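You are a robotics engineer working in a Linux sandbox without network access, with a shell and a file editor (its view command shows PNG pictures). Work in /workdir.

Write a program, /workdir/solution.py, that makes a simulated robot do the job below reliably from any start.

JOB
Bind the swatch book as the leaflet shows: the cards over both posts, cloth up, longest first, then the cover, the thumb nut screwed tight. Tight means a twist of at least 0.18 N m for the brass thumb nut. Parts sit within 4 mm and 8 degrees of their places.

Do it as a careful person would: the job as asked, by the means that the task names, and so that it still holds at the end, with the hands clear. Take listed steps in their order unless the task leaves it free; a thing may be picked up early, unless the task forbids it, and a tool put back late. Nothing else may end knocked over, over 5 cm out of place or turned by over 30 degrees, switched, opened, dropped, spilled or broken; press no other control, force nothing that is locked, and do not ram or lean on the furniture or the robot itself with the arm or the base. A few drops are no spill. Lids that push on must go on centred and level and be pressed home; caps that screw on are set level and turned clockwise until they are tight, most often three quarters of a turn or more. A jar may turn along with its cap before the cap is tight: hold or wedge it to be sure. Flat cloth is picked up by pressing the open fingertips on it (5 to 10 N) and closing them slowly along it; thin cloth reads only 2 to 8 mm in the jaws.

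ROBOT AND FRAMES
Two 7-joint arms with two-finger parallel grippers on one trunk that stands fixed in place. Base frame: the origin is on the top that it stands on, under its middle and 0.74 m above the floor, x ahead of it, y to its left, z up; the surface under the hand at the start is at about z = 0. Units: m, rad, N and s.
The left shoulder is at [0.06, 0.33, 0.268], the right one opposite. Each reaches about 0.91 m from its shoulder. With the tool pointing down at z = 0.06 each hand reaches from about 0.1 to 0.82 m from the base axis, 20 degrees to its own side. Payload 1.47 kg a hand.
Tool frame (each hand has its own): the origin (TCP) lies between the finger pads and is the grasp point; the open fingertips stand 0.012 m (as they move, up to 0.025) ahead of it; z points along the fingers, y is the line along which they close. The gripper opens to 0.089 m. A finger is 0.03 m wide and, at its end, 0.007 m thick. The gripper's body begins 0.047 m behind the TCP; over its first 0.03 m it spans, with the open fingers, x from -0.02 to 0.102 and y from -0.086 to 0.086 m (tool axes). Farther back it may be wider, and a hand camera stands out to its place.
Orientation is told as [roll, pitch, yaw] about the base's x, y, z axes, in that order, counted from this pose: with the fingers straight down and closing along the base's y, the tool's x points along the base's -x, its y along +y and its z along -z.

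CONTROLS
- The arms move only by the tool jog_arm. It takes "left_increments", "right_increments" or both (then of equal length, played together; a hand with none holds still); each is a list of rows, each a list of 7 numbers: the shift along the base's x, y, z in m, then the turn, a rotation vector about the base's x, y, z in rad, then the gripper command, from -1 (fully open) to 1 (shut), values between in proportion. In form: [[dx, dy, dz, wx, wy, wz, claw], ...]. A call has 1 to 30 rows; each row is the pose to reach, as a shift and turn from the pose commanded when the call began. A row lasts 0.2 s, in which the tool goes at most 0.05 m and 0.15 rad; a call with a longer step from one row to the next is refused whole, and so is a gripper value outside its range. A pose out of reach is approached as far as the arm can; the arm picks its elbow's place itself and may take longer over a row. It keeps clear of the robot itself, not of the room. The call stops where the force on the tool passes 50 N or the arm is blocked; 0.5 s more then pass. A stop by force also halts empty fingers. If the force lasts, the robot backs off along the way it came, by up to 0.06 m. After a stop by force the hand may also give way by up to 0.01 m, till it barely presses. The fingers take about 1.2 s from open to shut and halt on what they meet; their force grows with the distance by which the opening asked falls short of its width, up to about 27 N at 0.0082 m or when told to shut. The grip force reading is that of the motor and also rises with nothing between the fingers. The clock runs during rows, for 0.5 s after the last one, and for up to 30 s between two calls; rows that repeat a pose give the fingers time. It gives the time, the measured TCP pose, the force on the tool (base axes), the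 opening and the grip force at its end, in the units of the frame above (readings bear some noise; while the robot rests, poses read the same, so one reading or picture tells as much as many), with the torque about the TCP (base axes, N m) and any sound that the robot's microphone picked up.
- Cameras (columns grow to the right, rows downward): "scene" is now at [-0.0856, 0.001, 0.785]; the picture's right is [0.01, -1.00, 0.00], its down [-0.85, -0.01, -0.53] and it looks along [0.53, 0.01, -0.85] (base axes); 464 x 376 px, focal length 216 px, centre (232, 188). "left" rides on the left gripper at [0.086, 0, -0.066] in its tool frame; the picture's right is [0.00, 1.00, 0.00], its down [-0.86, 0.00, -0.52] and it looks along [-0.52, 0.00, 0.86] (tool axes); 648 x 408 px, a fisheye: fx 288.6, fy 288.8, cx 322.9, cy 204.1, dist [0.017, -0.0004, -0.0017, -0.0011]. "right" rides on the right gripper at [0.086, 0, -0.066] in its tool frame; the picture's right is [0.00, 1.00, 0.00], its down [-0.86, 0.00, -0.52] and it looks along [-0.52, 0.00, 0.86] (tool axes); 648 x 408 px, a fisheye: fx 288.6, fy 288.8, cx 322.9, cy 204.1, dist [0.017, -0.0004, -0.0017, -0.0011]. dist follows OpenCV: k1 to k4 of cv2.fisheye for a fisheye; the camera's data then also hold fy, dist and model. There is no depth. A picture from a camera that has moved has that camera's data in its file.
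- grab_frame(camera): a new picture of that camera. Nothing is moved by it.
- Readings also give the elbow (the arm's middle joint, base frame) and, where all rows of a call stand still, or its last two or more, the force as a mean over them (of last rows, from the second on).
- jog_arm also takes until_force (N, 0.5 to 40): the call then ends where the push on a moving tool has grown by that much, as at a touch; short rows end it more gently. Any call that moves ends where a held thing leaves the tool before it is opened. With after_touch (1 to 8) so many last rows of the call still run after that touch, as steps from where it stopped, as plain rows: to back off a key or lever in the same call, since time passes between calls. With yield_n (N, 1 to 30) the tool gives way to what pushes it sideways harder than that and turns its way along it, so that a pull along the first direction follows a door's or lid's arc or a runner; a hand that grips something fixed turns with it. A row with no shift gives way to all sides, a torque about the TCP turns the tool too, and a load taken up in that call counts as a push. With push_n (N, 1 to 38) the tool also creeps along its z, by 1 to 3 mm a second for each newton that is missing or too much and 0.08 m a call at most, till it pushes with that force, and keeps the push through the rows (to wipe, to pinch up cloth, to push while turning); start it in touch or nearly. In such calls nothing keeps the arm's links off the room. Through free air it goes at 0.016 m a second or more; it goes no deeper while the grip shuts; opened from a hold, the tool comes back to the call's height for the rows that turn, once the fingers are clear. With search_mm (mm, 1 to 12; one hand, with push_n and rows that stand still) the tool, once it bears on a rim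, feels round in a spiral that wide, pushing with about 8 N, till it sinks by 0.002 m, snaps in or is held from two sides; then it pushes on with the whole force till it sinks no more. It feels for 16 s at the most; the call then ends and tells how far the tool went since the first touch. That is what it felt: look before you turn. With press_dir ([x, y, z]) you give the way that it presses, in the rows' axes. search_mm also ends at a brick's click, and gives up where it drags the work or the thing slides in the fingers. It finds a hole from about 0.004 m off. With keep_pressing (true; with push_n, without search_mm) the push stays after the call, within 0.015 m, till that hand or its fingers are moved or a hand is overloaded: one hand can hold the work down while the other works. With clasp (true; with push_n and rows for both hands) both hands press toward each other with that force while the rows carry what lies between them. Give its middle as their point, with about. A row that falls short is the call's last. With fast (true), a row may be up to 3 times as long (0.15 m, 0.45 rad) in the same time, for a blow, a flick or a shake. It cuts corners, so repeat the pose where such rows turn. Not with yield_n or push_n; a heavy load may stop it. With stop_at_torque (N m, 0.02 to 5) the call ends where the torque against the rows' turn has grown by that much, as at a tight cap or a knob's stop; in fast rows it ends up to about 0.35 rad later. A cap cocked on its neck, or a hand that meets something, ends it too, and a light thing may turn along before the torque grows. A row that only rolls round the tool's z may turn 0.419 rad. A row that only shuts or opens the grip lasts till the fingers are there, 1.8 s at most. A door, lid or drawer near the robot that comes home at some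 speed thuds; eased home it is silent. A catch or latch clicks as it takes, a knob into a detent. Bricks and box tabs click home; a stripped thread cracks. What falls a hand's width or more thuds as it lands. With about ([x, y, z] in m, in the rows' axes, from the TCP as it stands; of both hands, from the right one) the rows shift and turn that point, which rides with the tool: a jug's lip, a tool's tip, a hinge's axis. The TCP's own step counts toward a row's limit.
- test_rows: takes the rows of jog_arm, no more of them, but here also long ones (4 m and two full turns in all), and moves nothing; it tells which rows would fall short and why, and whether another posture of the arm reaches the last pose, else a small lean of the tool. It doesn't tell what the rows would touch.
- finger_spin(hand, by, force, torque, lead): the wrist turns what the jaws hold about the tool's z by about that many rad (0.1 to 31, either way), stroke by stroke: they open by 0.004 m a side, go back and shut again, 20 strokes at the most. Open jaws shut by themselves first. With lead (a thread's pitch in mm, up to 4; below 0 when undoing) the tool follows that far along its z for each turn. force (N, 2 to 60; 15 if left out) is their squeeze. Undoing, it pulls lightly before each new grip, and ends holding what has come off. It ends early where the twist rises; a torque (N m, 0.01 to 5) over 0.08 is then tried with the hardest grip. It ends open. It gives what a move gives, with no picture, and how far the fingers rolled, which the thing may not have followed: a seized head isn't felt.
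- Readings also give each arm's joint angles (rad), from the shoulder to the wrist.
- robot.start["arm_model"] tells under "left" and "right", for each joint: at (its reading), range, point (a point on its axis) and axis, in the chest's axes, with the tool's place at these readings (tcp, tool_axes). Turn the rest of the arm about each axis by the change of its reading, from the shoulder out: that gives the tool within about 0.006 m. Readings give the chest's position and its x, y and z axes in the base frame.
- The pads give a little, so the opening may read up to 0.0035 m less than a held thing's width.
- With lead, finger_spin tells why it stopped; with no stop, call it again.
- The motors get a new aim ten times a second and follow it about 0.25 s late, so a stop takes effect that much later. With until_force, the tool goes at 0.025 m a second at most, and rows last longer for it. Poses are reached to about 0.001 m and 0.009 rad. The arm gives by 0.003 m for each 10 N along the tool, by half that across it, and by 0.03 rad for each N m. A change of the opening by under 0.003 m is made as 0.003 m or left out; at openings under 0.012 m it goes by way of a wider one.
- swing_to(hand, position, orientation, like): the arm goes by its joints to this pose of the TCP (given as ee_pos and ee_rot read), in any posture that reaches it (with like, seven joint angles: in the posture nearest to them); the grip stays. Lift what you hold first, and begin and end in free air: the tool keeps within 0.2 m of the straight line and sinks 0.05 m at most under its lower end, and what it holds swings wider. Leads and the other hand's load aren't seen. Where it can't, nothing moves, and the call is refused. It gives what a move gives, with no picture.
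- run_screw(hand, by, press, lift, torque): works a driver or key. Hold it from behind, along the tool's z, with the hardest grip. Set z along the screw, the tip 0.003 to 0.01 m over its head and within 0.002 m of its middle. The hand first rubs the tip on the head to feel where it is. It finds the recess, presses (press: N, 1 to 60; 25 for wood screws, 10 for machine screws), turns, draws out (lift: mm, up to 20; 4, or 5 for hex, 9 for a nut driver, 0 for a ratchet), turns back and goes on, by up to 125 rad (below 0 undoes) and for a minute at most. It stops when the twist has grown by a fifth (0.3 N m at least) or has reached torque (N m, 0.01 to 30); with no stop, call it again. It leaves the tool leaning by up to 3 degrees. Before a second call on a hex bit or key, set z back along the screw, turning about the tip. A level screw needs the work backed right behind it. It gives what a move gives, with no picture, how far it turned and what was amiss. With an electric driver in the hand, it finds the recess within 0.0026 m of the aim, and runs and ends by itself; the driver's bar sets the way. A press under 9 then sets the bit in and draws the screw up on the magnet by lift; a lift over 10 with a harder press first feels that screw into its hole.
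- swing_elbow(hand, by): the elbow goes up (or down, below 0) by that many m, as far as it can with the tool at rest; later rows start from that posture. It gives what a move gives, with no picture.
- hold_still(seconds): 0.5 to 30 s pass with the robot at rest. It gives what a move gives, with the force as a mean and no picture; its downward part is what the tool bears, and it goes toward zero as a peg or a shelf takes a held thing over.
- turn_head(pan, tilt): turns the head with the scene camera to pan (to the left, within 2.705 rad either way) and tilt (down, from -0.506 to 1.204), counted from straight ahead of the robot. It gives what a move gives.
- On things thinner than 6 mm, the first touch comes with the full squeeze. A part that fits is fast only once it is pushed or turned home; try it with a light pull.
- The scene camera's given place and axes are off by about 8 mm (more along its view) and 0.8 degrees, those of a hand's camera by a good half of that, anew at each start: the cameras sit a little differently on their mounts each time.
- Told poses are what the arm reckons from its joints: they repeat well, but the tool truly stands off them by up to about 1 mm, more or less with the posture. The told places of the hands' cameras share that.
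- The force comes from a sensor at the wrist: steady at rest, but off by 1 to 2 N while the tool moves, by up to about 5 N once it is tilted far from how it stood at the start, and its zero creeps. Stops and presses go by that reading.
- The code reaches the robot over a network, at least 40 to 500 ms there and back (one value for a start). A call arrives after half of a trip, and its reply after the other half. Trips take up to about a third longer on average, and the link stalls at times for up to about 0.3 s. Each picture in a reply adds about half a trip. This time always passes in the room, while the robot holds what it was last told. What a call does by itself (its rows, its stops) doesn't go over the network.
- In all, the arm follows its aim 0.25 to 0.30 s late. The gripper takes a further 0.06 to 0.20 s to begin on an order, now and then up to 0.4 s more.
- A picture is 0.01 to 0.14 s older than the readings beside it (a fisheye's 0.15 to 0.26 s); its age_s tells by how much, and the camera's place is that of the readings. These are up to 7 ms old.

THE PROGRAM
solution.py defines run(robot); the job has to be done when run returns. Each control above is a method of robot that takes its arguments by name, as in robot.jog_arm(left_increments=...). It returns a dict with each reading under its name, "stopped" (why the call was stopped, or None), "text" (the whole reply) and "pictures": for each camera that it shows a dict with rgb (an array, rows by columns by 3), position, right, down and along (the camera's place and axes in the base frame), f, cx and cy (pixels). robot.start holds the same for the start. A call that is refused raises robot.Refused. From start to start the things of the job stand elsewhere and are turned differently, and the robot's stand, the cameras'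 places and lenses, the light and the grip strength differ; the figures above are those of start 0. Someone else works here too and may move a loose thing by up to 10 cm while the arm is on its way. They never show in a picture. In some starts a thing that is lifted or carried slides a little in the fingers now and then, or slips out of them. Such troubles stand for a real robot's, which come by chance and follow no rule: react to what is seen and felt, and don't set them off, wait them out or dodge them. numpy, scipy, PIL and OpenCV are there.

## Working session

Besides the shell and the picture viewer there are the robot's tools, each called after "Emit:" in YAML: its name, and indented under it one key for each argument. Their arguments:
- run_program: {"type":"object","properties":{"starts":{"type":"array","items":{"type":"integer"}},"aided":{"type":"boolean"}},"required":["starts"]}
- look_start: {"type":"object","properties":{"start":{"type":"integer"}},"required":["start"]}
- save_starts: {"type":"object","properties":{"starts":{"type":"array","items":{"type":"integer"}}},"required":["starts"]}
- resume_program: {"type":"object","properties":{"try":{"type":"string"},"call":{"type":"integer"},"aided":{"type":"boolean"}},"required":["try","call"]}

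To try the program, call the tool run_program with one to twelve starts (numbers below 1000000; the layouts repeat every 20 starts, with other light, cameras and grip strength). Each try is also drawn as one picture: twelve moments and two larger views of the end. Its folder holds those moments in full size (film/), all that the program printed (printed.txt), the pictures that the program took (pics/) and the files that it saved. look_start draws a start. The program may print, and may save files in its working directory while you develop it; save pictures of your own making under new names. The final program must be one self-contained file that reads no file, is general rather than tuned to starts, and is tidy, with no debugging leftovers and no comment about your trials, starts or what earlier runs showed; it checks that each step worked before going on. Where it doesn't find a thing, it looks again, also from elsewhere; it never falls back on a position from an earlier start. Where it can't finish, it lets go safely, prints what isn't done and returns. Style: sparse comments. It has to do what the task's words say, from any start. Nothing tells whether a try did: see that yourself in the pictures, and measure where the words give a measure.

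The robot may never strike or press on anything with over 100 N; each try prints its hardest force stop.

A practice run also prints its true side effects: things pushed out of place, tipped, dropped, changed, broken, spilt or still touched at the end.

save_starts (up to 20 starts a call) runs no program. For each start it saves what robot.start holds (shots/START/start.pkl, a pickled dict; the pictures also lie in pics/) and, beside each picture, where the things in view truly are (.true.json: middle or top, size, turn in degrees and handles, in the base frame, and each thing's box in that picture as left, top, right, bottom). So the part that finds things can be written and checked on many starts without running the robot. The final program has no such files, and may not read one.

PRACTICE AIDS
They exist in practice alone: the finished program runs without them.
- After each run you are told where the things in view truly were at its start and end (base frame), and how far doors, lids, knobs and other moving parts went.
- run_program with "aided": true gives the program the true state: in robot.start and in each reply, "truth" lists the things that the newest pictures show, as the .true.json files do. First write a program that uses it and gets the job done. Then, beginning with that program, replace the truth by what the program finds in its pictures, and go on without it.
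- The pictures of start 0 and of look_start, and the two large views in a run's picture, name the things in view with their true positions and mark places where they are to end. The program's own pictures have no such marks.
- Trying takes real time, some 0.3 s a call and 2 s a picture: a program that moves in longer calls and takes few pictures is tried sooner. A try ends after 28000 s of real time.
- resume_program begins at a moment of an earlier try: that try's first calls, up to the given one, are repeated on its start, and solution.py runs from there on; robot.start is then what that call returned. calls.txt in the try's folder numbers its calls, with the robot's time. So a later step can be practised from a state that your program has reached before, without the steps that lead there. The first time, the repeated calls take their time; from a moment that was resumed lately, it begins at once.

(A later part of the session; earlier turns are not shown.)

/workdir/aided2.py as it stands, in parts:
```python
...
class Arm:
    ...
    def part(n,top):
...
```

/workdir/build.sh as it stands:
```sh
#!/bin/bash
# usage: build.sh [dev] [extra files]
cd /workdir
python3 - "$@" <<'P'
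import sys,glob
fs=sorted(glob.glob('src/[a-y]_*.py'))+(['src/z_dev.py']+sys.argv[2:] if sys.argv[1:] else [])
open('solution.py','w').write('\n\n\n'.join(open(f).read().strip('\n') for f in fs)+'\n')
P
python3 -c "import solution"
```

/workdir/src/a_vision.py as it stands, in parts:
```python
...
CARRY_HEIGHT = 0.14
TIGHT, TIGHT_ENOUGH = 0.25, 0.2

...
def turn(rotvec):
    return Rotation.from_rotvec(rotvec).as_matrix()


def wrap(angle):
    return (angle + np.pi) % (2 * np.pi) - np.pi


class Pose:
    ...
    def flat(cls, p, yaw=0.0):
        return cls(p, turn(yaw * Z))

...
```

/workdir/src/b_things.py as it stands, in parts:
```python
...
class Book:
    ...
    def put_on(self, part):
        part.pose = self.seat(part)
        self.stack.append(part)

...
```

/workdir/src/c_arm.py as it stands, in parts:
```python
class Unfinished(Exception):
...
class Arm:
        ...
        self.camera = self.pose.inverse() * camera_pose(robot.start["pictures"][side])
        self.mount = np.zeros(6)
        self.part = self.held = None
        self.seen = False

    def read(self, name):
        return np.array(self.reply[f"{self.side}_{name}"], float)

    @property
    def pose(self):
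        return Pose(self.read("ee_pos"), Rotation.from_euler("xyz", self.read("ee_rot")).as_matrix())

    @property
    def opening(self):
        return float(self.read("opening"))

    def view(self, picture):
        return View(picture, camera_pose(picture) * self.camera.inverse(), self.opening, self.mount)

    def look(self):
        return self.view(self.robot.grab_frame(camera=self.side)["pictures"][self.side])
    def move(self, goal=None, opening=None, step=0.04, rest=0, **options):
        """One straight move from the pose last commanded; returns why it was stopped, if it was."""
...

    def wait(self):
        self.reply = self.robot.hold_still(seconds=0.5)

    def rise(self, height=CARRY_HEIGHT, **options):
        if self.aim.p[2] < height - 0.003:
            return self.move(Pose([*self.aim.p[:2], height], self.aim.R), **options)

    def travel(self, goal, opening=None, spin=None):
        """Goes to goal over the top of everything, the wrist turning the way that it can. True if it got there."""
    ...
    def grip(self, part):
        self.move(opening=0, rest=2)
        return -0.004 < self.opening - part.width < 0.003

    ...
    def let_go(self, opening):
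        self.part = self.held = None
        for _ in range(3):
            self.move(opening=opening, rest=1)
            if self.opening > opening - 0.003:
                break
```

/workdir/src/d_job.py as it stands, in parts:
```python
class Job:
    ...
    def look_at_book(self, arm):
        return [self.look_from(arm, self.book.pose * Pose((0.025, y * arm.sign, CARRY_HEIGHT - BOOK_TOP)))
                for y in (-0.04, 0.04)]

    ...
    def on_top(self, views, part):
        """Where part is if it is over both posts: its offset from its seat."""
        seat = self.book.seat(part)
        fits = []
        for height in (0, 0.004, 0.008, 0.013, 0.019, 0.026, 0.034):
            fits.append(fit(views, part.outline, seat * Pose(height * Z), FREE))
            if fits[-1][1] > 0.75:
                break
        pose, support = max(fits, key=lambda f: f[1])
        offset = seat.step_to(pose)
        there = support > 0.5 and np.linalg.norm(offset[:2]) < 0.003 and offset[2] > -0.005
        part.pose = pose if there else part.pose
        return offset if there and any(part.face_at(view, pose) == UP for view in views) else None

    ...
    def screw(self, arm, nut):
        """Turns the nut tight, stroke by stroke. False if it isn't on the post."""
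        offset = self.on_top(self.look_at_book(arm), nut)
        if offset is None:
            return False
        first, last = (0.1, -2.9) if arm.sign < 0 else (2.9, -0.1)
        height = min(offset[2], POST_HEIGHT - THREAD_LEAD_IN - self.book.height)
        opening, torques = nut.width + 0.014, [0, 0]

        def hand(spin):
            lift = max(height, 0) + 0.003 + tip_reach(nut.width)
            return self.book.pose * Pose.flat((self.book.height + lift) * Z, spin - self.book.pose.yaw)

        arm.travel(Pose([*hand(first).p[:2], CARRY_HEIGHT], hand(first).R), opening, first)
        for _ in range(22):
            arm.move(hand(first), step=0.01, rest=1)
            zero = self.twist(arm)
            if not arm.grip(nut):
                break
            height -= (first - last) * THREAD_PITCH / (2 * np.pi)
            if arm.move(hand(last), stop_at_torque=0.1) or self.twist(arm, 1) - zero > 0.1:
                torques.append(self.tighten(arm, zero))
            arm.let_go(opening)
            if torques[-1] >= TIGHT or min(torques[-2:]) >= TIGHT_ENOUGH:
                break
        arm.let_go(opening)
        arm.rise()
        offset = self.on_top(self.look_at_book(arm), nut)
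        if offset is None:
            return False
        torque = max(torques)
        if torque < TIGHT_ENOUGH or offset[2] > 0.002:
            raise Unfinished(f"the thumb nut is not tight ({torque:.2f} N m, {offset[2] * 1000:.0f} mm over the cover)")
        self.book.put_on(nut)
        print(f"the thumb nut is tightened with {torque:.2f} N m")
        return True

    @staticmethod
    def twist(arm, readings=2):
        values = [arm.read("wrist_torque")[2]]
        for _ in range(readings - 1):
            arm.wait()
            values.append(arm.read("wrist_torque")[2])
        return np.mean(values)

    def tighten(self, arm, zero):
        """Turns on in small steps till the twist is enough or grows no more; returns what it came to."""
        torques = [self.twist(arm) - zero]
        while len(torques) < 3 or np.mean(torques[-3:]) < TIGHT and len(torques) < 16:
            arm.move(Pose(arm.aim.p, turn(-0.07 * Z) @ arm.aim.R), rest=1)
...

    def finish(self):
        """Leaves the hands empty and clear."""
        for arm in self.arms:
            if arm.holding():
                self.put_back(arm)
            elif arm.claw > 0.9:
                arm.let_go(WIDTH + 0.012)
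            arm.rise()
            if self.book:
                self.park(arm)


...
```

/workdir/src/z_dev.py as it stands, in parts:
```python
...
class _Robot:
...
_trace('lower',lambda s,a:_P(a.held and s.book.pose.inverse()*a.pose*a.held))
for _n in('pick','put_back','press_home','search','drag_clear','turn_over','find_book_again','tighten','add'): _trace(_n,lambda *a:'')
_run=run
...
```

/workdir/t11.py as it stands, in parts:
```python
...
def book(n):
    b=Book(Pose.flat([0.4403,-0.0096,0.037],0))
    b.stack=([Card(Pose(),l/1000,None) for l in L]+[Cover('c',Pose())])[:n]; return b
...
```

```bash
cd /workdir && for d in runs/01[5-9]* runs/02*; do echo $d $(stat -c %y $d/solution.py | cut -c12-19) $(stat -c %y $d/printed.txt | cut -c12-19) $(stat -c %y $d/film | cut -c12-19) $(tail -1 $d/calls.txt); done
python3 - <<'P'
s=open('src/d_job.py').read()
a=s.index("        arm.travel(Pose([*hand(first).p[:2], CARRY_HEIGHT], hand(first).R), opening, first)")
b=s.index("    def finish(self):")
new='''        arm.travel(Pose([*hand(first).p[:2], CARRY_HEIGHT], hand(first).R), opening, first)
        for _ in range(22):
            arm.move(hand(first), step=0.01, rest=1)
            zero = arm.twist
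            if not arm.grip(nut):
                break
            height -= (first - last) * THREAD_PITCH / (2 * np.pi)
            if arm.move(hand(last), stop_at_torque=0.1) or arm.twist - zero > 0.1:
                torques.append(self.tighten(arm, zero))
            arm.let_go(opening)
            if torques[-1] >= TIGHT or min(torques[-3:]) > 0.12:
                break
        arm.let_go(opening)
        torque = max(torques)
        if 0.12 < torque < TIGHT and arm.spin_to_torque(TIGHT + 0.03, THREAD_PITCH):
            torque = TIGHT + 0.03
        arm.rise()
        offset = self.on_top(self.look_at_book(arm), nut)
        if offset is None:
            return False
        if torque < TIGHT_ENOUGH or offset[2] > 0.002:
            raise Unfinished(f"the thumb nut is not tight ({torque:.2f} N m, {offset[2] * 1000:.0f} mm over the cover)")
        self.book.put_on(nut)
        print(f"the thumb nut is tightened with {torque:.2f} N m")
        return True

    @staticmethod
    def tighten(arm, zero):
        """Turns on in small steps till the twist is enough or the fingers slip; returns the twist reached twice."""
        torques = [0, arm.twist - zero]
        while sorted(torques)[-2] < TIGHT and len(torques) < 14 and np.argmax(torques) > len(torques) - 6:
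            arm.move(Pose(arm.aim.p, turn(-0.1 * Z) @ arm.aim.R), rest=1)
            torques.append(arm.twist - zero)
        return sorted(torques)[-2]

'''
s=s[:a]+new+s[b:]
s=s.replace("opening, torques = nut.width + 0.014, [0, 0]","opening, torques = nut.width + 0.014, [0, 0, 0]")
open('src/d_job.py','w').write(s)
s=open('src/c_arm.py').read()
s=s.replace('''    def view(self, picture):''','''    @property
    def twist(self):
        return self.read("wrist_torque")[2]

    def view(self, picture):''')
s=s.replace('''    def wait(self):
        self.reply = self.robot.hold_still(seconds=0.5)
''','''    def spin_to_torque(self, torque, pitch):
        """Turns the nut between the fingers clockwise with the hardest grip. True if the twist rose to torque."""
        self.reply = self.robot.finger_spin(hand=self.side, by=2, force=30, torque=torque, lead=1000 * pitch)
        self.aim = self.pose
        self.spin += wrap(self.pose.yaw - self.spin)
        return "rose to the torque" in self.reply["text"]
''')
open('src/c_arm.py','w').write(s)
P
grep -n "wait()\|self.twist" src/*.py
cat > x4.py <<'P'
def run(robot):
    class R:
        Refused=robot.Refused
        start=dict(robot.start,pictures={s:robot.grab_frame(camera=s)['pictures'][s] for s in('left','right')})
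        def __getattr__(s,n): return getattr(robot,n)
    r=_Robot(R()); job=Job(r); arm=job.arms[1]; job.active=arm
    job.board=Pose.flat((0.440,0.040,BOOK_TOP),0); job.book=Book(Pose.flat((*arm.pose.p[:2],BOOK_TOP),0))
    class P: thick=0.044
    job.book.stack=[P()]
    nut=Nut('nut',job.book.pose)
    look,top=job.look_at_book,job.on_top
    job.look_at_book=lambda a:(setattr(job,'look_at_book',look),[])[1]
    job.on_top=lambda v,n:(setattr(job,'on_top',top),np.zeros(6))[1]
    arm.claw=1-2*0.042/0.089
    try: print(job.screw(arm,nut))
    finally: print('\n'.join(l[:170] for l in _LOG if 'tighten' in l or 'spin' in l or 'on_top' in l or 'rise' in l))
P
./build.sh dev x4.py
```

```text
runs/015_start3 13:50:10 13:55:14 13:55:30 42 122.9 s jog_arm
runs/016_start3 13:56:24 14:32:31 14:33:33 433 895.4 s jog_arm
runs/017_start6 14:42:02 15:18:32 15:19:43 510 946.0 s jog_arm
runs/018_start20 15:22:28 16:22:45 16:23:39 459 769.1 s jog_arm
runs/018_start21 15:22:28 16:21:44 16:22:59 459 704.0 s jog_arm
runs/018_start22 15:22:26 16:23:58 16:24:55 473 797.3 s jog_arm
runs/018_start23 15:22:27 16:32:41 16:33:32 472 848.4 s jog_arm
runs/019_start7 16:36:54 17:01:27 17:02:14 351 531.5 s jog_arm
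runs/020_start7 17:05:07 17:21:14 17:21:42 253 397.6 s jog_arm
runs/021_start32 17:24:27 18:24:45 18:25:50 473 781.9 s jog_arm
runs/021_start33 17:24:28 18:48:57 18:50:04 614 955.4 s jog_arm
runs/022_start33 18:52:46 19:56:20 19:57:10 558 897.8 s grab_frame
```

Emit:
resume_program:
  try: "021_start33"
  call: 418

```text
start 33: the program crashed; ended at 713 s after 7 calls; force stops 0; side effects: swatch nut is still touched; picture: runs/023_start33/film.png
truly, at the start (base frame, m): green swatch card middle [0.332, 0.135, 0.038], turned -90.0 degrees; orange swatch card middle [0.434, -0.14, 0.038], turned -90.0 degrees; cream swatch card middle [0.439, 0.305, 0.038], turned -90.0 degrees; blue swatch card middle [0.315, 0.22, 0.038], turned -90.0 degrees; yellow swatch card middle [0.45, -0.055, 0.038], turned -90.0 degrees; purple swatch card middle [0.455, 0.22, 0.038], turned -90.0 degrees; teal swatch card middle [0.299, -0.055, 0.038], turned -90.0 degrees; red swatch card middle [0.293, 0.305, 0.038], turned -90.0 degrees; pink swatch card middle [0.472, 0.135, 0.038], turned -90.0 degrees; black book cover middle [0.282, -0.14, 0.04], turned -90.0 degrees; brass thumb nut middle [0.36, -0.225, 0.035], turned -90.0 degrees; swatch book back middle [0.38, 0.04, 0.061], turned -90.0 degrees; swatch work board middle [0.38, 0.04, 0.018], turned -90.0 degrees; swatch book leaflet middle [0.633, 0.043, 0.133], turned -91.0 degrees
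truly, at the end (base frame, m): green swatch card middle [0.38, 0.042, 0.039], turned -90.0 degrees; orange swatch card middle [0.385, 0.042, 0.043], turned -90.0 degrees; cream swatch card middle [0.391, 0.041, 0.047], turned -90.0 degrees; blue swatch card middle [0.396, 0.041, 0.051], turned -90.0 degrees; yellow swatch card middle [0.401, 0.041, 0.055], turned -90.0 degrees; purple swatch card middle [0.406, 0.041, 0.059], turned -90.0 degrees; teal swatch card middle [0.412, 0.04, 0.063], turned -90.0 degrees; red swatch card middle [0.417, 0.04, 0.067], turned -90.0 degrees; pink swatch card middle [0.423, 0.04, 0.071], turned -90.0 degrees; black book cover middle [0.429, 0.041, 0.077], turned -90.0 degrees; brass thumb nut middle [0.439, 0.041, 0.088], turned -91.0 degrees; swatch book back middle [0.379, 0.041, 0.061], turned -90.0 degrees; swatch work board middle [0.38, 0.04, 0.018], turned -90.0 degrees; swatch book leaflet middle [0.633, 0.043, 0.133], turned -91.0 degrees; teal t-shirt middle [0.527, 0.554, 0.036], its own corners (two of the hem, then the upper outer ends) [[0.519, 0.572, 0.025], [0.513, 0.552, 0.005], [0.588, 0.535, 0.005], [0.423, 0.53, 0.012]], the middle of its top edge [0.524, 0.492, 0.005], 19% lying open; sample basket middle [0.52, 0.55, 0.03], turned -90.0 degrees
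1 703.1 rise<travel<screw r [439.3  39.4 140.3] rot[0.009, -0.003, 0.087] F[-0.1, 0.4, 0.9] T[-0.06, -0.03, 0.02] op42.0 [] 
Traceback (most recent call last):
  File "solution.py", line 1385, in run
    try: print(job.screw(arm,nut))
               ~~~~~~~~~^^^^^^^^^
  File "solution.py", line 1244, in screw
    torques.append(self.tighten(arm, zero))
                   ~~~~~~~~~~~~^^^^^^^^^^^
  File "solution.py", line 1353, in w
    _ST['best']=0; _ST['fits']=0; r=f(s,*a,**k)
                                    ~^^^^^^^^^^
TypeError: Job.tighten() takes 2 positional arguments but 3 were given
```

```bash
cd /workdir && sed -i "s/'find_book_again','tighten','add'/'find_book_again','add'/" src/z_dev.py && python3 - <<'P'
s=open('x4.py').read()
s=s.replace("    try: print(job.screw","    import types\n    global TIGHT\n    try: print(job.screw")
s=s.replace("    import types\n    global TIGHT\n","")
s=s.replace("    r=_Robot(R())","    _st=Arm.spin_to_torque\n    def st(a,*k):\n        o=_st(a,*k); print('spin',o,a.reply['stopped'],a.reply['text'][-130:],a.spin,a.opening); return o\n    Arm.spin_to_torque=st\n    r=_Robot(R())")
open('x4.py','w').write(s)
P
./build.sh dev x4.py
```

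```text
(no output)
```

Emit:
resume_program:
  try: "021_start33"
  call: 418

```text
start 33: the program ran to its end; ended at 788 s after 53 calls; force stops 0; side effects: none; picture: runs/024_start33/film.png
truly, at the start (base frame, m): green swatch card middle [0.332, 0.135, 0.038], turned -90.0 degrees; orange swatch card middle [0.434, -0.14, 0.038], turned -90.0 degrees; cream swatch card middle [0.439, 0.305, 0.038], turned -90.0 degrees; blue swatch card middle [0.315, 0.22, 0.038], turned -90.0 degrees; yellow swatch card middle [0.45, -0.055, 0.038], turned -90.0 degrees; purple swatch card middle [0.455, 0.22, 0.038], turned -90.0 degrees; teal swatch card middle [0.299, -0.055, 0.038], turned -90.0 degrees; red swatch card middle [0.293, 0.305, 0.038], turned -90.0 degrees; pink swatch card middle [0.472, 0.135, 0.038], turned -90.0 degrees; black book cover middle [0.282, -0.14, 0.04], turned -90.0 degrees; brass thumb nut middle [0.36, -0.225, 0.035], turned -90.0 degrees; swatch book back middle [0.38, 0.04, 0.061], turned -90.0 degrees; swatch work board middle [0.38, 0.04, 0.018], turned -90.0 degrees; swatch book leaflet middle [0.633, 0.043, 0.133], turned -91.0 degrees
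truly, at the end (base frame, m): green swatch card middle [0.38, 0.041, 0.039], turned -91.0 degrees; orange swatch card middle [0.385, 0.041, 0.043], turned -91.0 degrees; cream swatch card middle [0.391, 0.041, 0.047], turned -91.0 degrees; blue swatch card middle [0.396, 0.041, 0.051], turned -91.0 degrees; yellow swatch card middle [0.401, 0.04, 0.055], turned -90.0 degrees; purple swatch card middle [0.407, 0.04, 0.059], turned -90.0 degrees; teal swatch card middle [0.412, 0.04, 0.063], turned -90.0 degrees; red swatch card middle [0.418, 0.04, 0.067], turned -90.0 degrees; pink swatch card middle [0.423, 0.04, 0.071], turned -90.0 degrees; black book cover middle [0.429, 0.041, 0.077], turned -90.0 degrees; brass thumb nut middle [0.44, 0.04, 0.088], turned -131.0 degrees; swatch book back middle [0.38, 0.04, 0.061], turned -90.0 degrees; swatch work board middle [0.38, 0.04, 0.018], turned -90.0 degrees; swatch book leaflet middle [0.633, 0.043, 0.133], turned -91.0 degrees; teal t-shirt middle [0.527, 0.554, 0.036], its own corners (two of the hem, then the upper outer ends) [[0.519, 0.572, 0.025], [0.513, 0.552, 0.005], [0.588, 0.535, 0.005], [0.423, 0.53, 0.012]], the middle of its top edge [0.524, 0.492, 0.005], 19% lying open; sample basket middle [0.52, 0.55, 0.03], turned -90.0 degrees
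4] rot[-0.002, 0.002, -3.005] F[0.1, -0.8, 0.6] T[-0.1, -0.08, 0.22] op27.3 [] 
22 737.6 tighten<screw<run r [439.5  39.  108.2] rot[-0.002, 0.002, 0.002] F[1.2, -1.2, 0.5] T[-0.07, -0.07, 0.22] op27.6 [] 
23 738.7 tighten<screw<run r [439.   39.  108.2] rot[0.002, 0.003, -0.1] F[0.3, -1.6, 0.2] T[-0.11, -0.08, 0.18] op28.0 [] 
24 739.9 tighten<screw<run r [438.9  39.  108.1] rot[0.0, 0.003, -0.203] F[-0.1, 0.0, 0.7] T[-0.05, -0.07, 0.15] op28.0 [] 
25 741.0 tighten<screw<run r [439.1  39.  108.1] rot[0.0, 0.004, -0.307] F[0.0, 0.5, 0.4] T[-0.09, -0.08, 0.02] op27.6 [] 
26 742.2 tighten<screw<run r [439.   38.9 108.1] rot[-0.002, 0.002, -0.396] F[0.4, 0.3, 0.4] T[-0.16, -0.02, 0.2] op26.9 [] 
27 743.3 tighten<screw<run r [438.6  39.2 108.1] rot[-0.002, 0.007, -0.496] F[-2.4, -1.2, 0.8] T[-0.14, -0.02, 0.24] op27.6 [] 
28 744.5 tighten<screw<run r [439.7  39.1 108. ] rot[-0.003, 0.007, -0.598] F[-1.4, -1.8, 1.5] T[-0.12, 0.02, 0.21] op28.0 [] 
29 745.6 tighten<screw<run r [439.8  39.5 108.1] rot[-0.005, 0.003, -0.698] F[-0.5, -1.9, 0.9] T[-0.13, -0.01, 0.15] op28.0 [] 
30 746.7 tighten<screw<run r [438.7  39.9 108.1] rot[-0.006, 0.002, -0.805] F[-1.6, -1.5, 0.6] T[-0.07, -0.05, 0.09] op27.6 [] 
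31 747.9 tighten<screw<run r [439.   39.8 108.1] rot[-0.005, 0.002, -0.9] F[-0.1, 0.1, 0.4] T[-0.1, -0.06, 0.05] op27.3 [] 
32 749.0 tighten<screw<run r [438.5  40.1 108.1] rot[-0.003, 0.009, -0.993] F[-1.2, 1.5, 0.4] T[-0.1, 0.01, 0.26] op27.3 [] 
33 750.1 tighten<screw<run r [439.3  39.4 108.3] rot[-0.002, 0.005, -1.101] F[-0.4, -0.3, 0.8] T[-0.13, -0.03, 0.21] op27.6 [] 
38 758.4 tighten<screw<run r [439.4  39.  108.7] rot[0.0, 0.002, 0.007] F[1.1, -1.2, 0.4] T[-0.18, -0.07, 0.25] op27.6 [] 
39 759.6 tighten<screw<run r [439.2  39.1 108.6] rot[0.005, 0.002, -0.092] F[0.3, -0.8, 0.1] T[-0.11, -0.07, 0.21] op28.0 [] 
40 760.7 tighten<screw<run r [439.   39.3 108.6] rot[0.0, 0.002, -0.194] F[-0.2, -1.9, 1.1] T[-0.17, -0.07, 0.16] op28.0 [] 
41 761.9 tighten<screw<run r [439.   39.2 108.5] rot[0.0, 0.0, -0.3] F[-0.1, -0.2, 0.4] T[-0.08, -0.04, 0.1] op27.6 [] 
42 763.0 tighten<screw<run r [439.   39.2 108.5] rot[0.003, 0.002, -0.4] F[-0.2, 0.0, 0.2] T[-0.01, -0.07, 0.06] op27.3 [] 
43 764.2 tighten<screw<run r [438.3  38.8 108.5] rot[-0.002, 0.0, -0.492] F[-2.3, -1.5, 0.9] T[-0.11, -0.08, 0.25] op27.3 [] 
47 783.2 rise<screw<run r [438.7  38.5 140.2] rot[-0.002, 0.007, -1.016] F[-0.2, 0.3, 0.1] T[-0.05, -0.04, 0.01] op41.6 [] 
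51 ## on_top -> None nut (best 0.22 of 7)
```

```bash
cd /workdir && head -22 runs/024_start33/printed.txt | cut -c1-330
```

```text
spin True the twist at the wrist rose to the torque asked for  1.0]]
head pan, tilt: [0.197, 1.03]
fingers rolled: 0.489
strokes: 2
stopped: the twist at the wrist rose to the torque asked for -1.0160000000000005 0.0416
False
1 703.1 rise<travel<screw r [439.2  39.7 140.4] rot[0.009, -0.003, 0.087] F[-0.5, 0.4, 0.8] T[-0.05, -0.1, 0.01] op42.0 [] 
6 713.9 tighten<screw<run r [440.   39.7 108.5] rot[-0.003, -0.001, -1.911] F[-0.1, 0.3, 0.9] T[-0.05, -0.07, 0.09] op27.3 [] 
7 715.0 tighten<screw<run r [440.2  39.6 108.5] rot[-0.004, -0.002, -2.011] F[0.2, 0.4, 0.8] T[-0.08, -0.05, 0.12] op27.3 [] 
8 716.2 tighten<screw<run r [440.3  39.6 108.5] rot[-0.003, -0.002, -2.108] F[1.0, 0.4, 0.7] T[-0.07, 0.0, 0.13] op27.3 [] 
9 717.3 tighten<screw<run r [440.7  39.6 108.5] rot[-0.004, -0.002, -2.209] F[0.3, 0.2, 0.8] T[-0.06, -0.06, 0.15] op26.9 [] 
10 718.5 tighten<screw<run r [440.7  39.1 108.5] rot[-0.002, 0.0, -2.306] F[2.5, 0.4, 0.4] T[-0.02, -0.12, 0.2] op27.3 [] 
11 719.6 tighten<screw<run r [440.7  39.1 108.6] rot[0.0, 0.0, -2.403] F[2.6, -0.3, 0.6] T[-0.07, -0.06, 0.24] op27.3 [] 
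12 720.8 tighten<screw<run r [440.6  38.9 108.4] rot[0.002, 0.0, -2.506] F[2.7, -1.4, 1.2] T[-0.03, -0.08, 0.28] op27.3 [] 
13 721.9 tighten<screw<run r [440.4  38.6 108.3] rot[0.0, -0.002, -2.609] F[2.3, -1.0, 0.6] T[-0.15, -0.12, 0.22] op27.6 [] 
14 723.0 tighten<screw<run r [440.6  38.6 108.1] rot[-0.002, 0.0, -2.71] F[2.9, -1.2, 0.9] T[-0.15, -0.08, 0.17] op28.0 [] 
15 724.2 tighten<screw<run r [440.4  38.7 108.1] rot[0.002, 0.0, -2.81] F[0.6, -2.1, 1.0] T[-0.1, -0.08, 0.15] op28.0 [] 
16 725.4 tighten<screw<run r [440.2  39.3 108.2] rot[-0.004, 0.002, -2.915] F[1.4, -0.9, 0.8] T[-0.06, -0.06, 0.0] op27.6 [] 
17 726.5 tighten<screw<run r [439.9  39.5 108.4] rot[-0.002, 0.002, -3.005] F[0.1, -0.8, 0.6] T[-0.1, -0.08, 0.22] op27.3 [] 
22 737.6 tighten<screw<run r [439.5  39.  108.2] rot[-0.002, 0.002, 0.002] F[1.2, -1.2, 0.5] T[-0.07, -0.07, 0.22] op27.6 [] 
23 738.7 tighten<screw<run r [439.   39.  108.2] rot[0.002, 0.003, -0.1] F[0.3, -1.6, 0.2] T[-0.11, -0.08, 0.18] op28.0 [] 
24 739.9 tighten<screw<run r [438.9  39.  108.1] rot[0.0, 0.003, -0.203] F[-0.1, 0.0, 0.7] T[-0.05, -0.07, 0.15] op28.0 [] 
```

```bash
cd /workdir && grep -H "## on_top" runs/01[2-9]*/log.txt | grep -i nut | cut -c1-170 | tail -24; grep -c "## tighten" runs/01[2-9]*/log.txt
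```

```text
runs/012_start1/log.txt:421 ## on_top -> [ 0.89 -1.38  5.56 -0.39 -1.23  0.  ] the thumb nut (best 0.76 of 2)
runs/012_start1/log.txt:534 ## on_top -> [ 0.56 -0.   -0.14  2.8  -2.54  0.07] the thumb nut (best 0.76 of 1)
runs/013_start0/log.txt:353 ## on_top -> [ 1.13 -0.03  4.15  0.26 -0.43  0.  ] the thumb nut (best 0.83 of 2)
runs/013_start0/log.txt:456 ## on_top -> [ 0.2  -0.16 -2.17 -0.71 -2.48  0.01] the thumb nut (best 0.74 of 7)
runs/013_start2/log.txt:357 ## on_top -> None the thumb nut (best 0.21 of 7)
runs/013_start4/log.txt:349 ## on_top -> [ 1.2   0.13  4.35  0.77 -0.13  0.01] the thumb nut (best 0.76 of 2)
runs/013_start4/log.txt:449 ## on_top -> [-0.39 -0.4  -1.31  0.5  -1.45  0.04] the thumb nut (best 0.77 of 1)
runs/018_start20/log.txt:354 ## on_top -> [ 0.15  0.16  4.07 -0.18  0.31 -0.  ] the thumb nut (best 0.97 of 3)
runs/018_start20/log.txt:457 ## on_top -> [ 0.63  0.22 -1.71 -0.35  0.39 -0.  ] the thumb nut (best 0.98 of 3)
runs/018_start21/log.txt:354 ## on_top -> [-0.62 -0.27  4.35  0.66 -0.68  0.  ] the thumb nut (best 0.94 of 9)
runs/018_start21/log.txt:457 ## on_top -> [ 0.32  0.77 -2.11 -0.55 -0.09  0.  ] the thumb nut (best 1.00 of 3)
runs/018_start22/log.txt:371 ## on_top -> [-0.16  0.    4.17 -0.17  0.88  0.  ] the thumb nut (best 0.96 of 3)
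runs/018_start22/log.txt:471 ## on_top -> [ 0.22  0.15 -2.23  0.79 -0.35 -0.  ] the thumb nut (best 0.98 of 3)
runs/018_start23/log.txt:349 ## on_top -> [ 0.    0.12  4.42  0.12  0.15 -0.  ] the thumb nut (best 0.98 of 3)
runs/018_start23/log.txt:470 ## on_top -> [ 0.26  0.62 -1.54 -0.33  0.02 -0.  ] the thumb nut (best 1.00 of 3)
runs/012_start1/log.txt:2
runs/013_start0/log.txt:2
runs/013_start10/log.txt:0
runs/013_start11/log.txt:0
runs/013_start2/log.txt:0
runs/013_start4/log.txt:1
runs/013_start5/log.txt:0
runs/014_start3/log.txt:0
runs/015_start3/log.txt:0
runs/016_start3/log.txt:0
runs/017_start6/log.txt:0
runs/018_start20/log.txt:2
runs/018_start21/log.txt:2
runs/018_start22/log.txt:1
runs/018_start23/log.txt:3
runs/019_start7/log.txt:0
```

```bash
cd /workdir && python3 - <<'P'
s=open('src/d_job.py').read()
s=s.replace("and offset[2] > -0.005\n","and offset[2] > -part.thick / 2 - 0.003\n")
s=s.replace("min(torques[-3:]) > 0.12","min(torques[-3:]) > SNUG").replace("if 0.12 < torque < TIGHT and","if SNUG < torque < TIGHT and")
open('src/d_job.py','w').write(s)
s=open('src/a_vision.py').read()
s=s.replace("TIGHT, TIGHT_ENOUGH = 0.25, 0.2","SNUG, TIGHT_ENOUGH, TIGHT = 0.12, 0.2, 0.25")
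open('src/a_vision.py','w').write(s)
P
./build.sh && awk 'length>120{print FILENAME": "FNR": "length}' solution.py; sed -n '/    def screw/,/    def finish/p' solution.py; grep -c "_LOG\|pickle" solution.py; cp solution.py sol_025.py
```

```text
    def screw(self, arm, nut):
        """Turns the nut tight, stroke by stroke. False if it isn't on the post."""
        offset = self.on_top(self.look_at_book(arm), nut)
        if offset is None:
            return False
        first, last = (0.1, -2.9) if arm.sign < 0 else (2.9, -0.1)
        height = min(offset[2], POST_HEIGHT - THREAD_LEAD_IN - self.book.height)
        opening, torques = nut.width + 0.014, [0, 0, 0]

        def hand(spin):
            lift = max(height, 0) + 0.003 + tip_reach(nut.width)
            return self.book.pose * Pose.flat((self.book.height + lift) * Z, spin - self.book.pose.yaw)

        arm.travel(Pose([*hand(first).p[:2], CARRY_HEIGHT], hand(first).R), opening, first)
        for _ in range(22):
            arm.move(hand(first), step=0.01, rest=1)
            zero = arm.twist
            if not arm.grip(nut):
                break
            height -= (first - last) * THREAD_PITCH / (2 * np.pi)
            if arm.move(hand(last), stop_at_torque=0.1) or arm.twist - zero > 0.1:
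                torques.append(self.tighten(arm, zero))
            arm.let_go(opening)
            if torques[-1] >= TIGHT or min(torques[-3:]) > SNUG:
                break
        arm.let_go(opening)
        torque = max(torques)
        if SNUG < torque < TIGHT and arm.spin_to_torque(TIGHT + 0.03, THREAD_PITCH):
            torque = TIGHT + 0.03
        arm.rise()
        offset = self.on_top(self.look_at_book(arm), nut)
        if offset is None:
            return False
        if torque < TIGHT_ENOUGH or offset[2] > 0.002:
            raise Unfinished(f"the thumb nut is not tight ({torque:.2f} N m, {offset[2] * 1000:.0f} mm over the cover)")
        self.book.put_on(nut)
        print(f"the thumb nut is tightened with {torque:.2f} N m")
        return True

    @staticmethod
    def tighten(arm, zero):
        """Turns on in small steps till the twist is enough or the fingers slip; returns the twist reached twice."""
        torques = [0, arm.twist - zero]
        while sorted(torques)[-2] < TIGHT and len(torques) < 14 and np.argmax(torques) > len(torques) - 6:
            arm.move(Pose(arm.aim.p, turn(-0.1 * Z) @ arm.aim.R), rest=1)
            torques.append(arm.twist - zero)
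        return sorted(torques)[-2]

    def finish(self):
0
```

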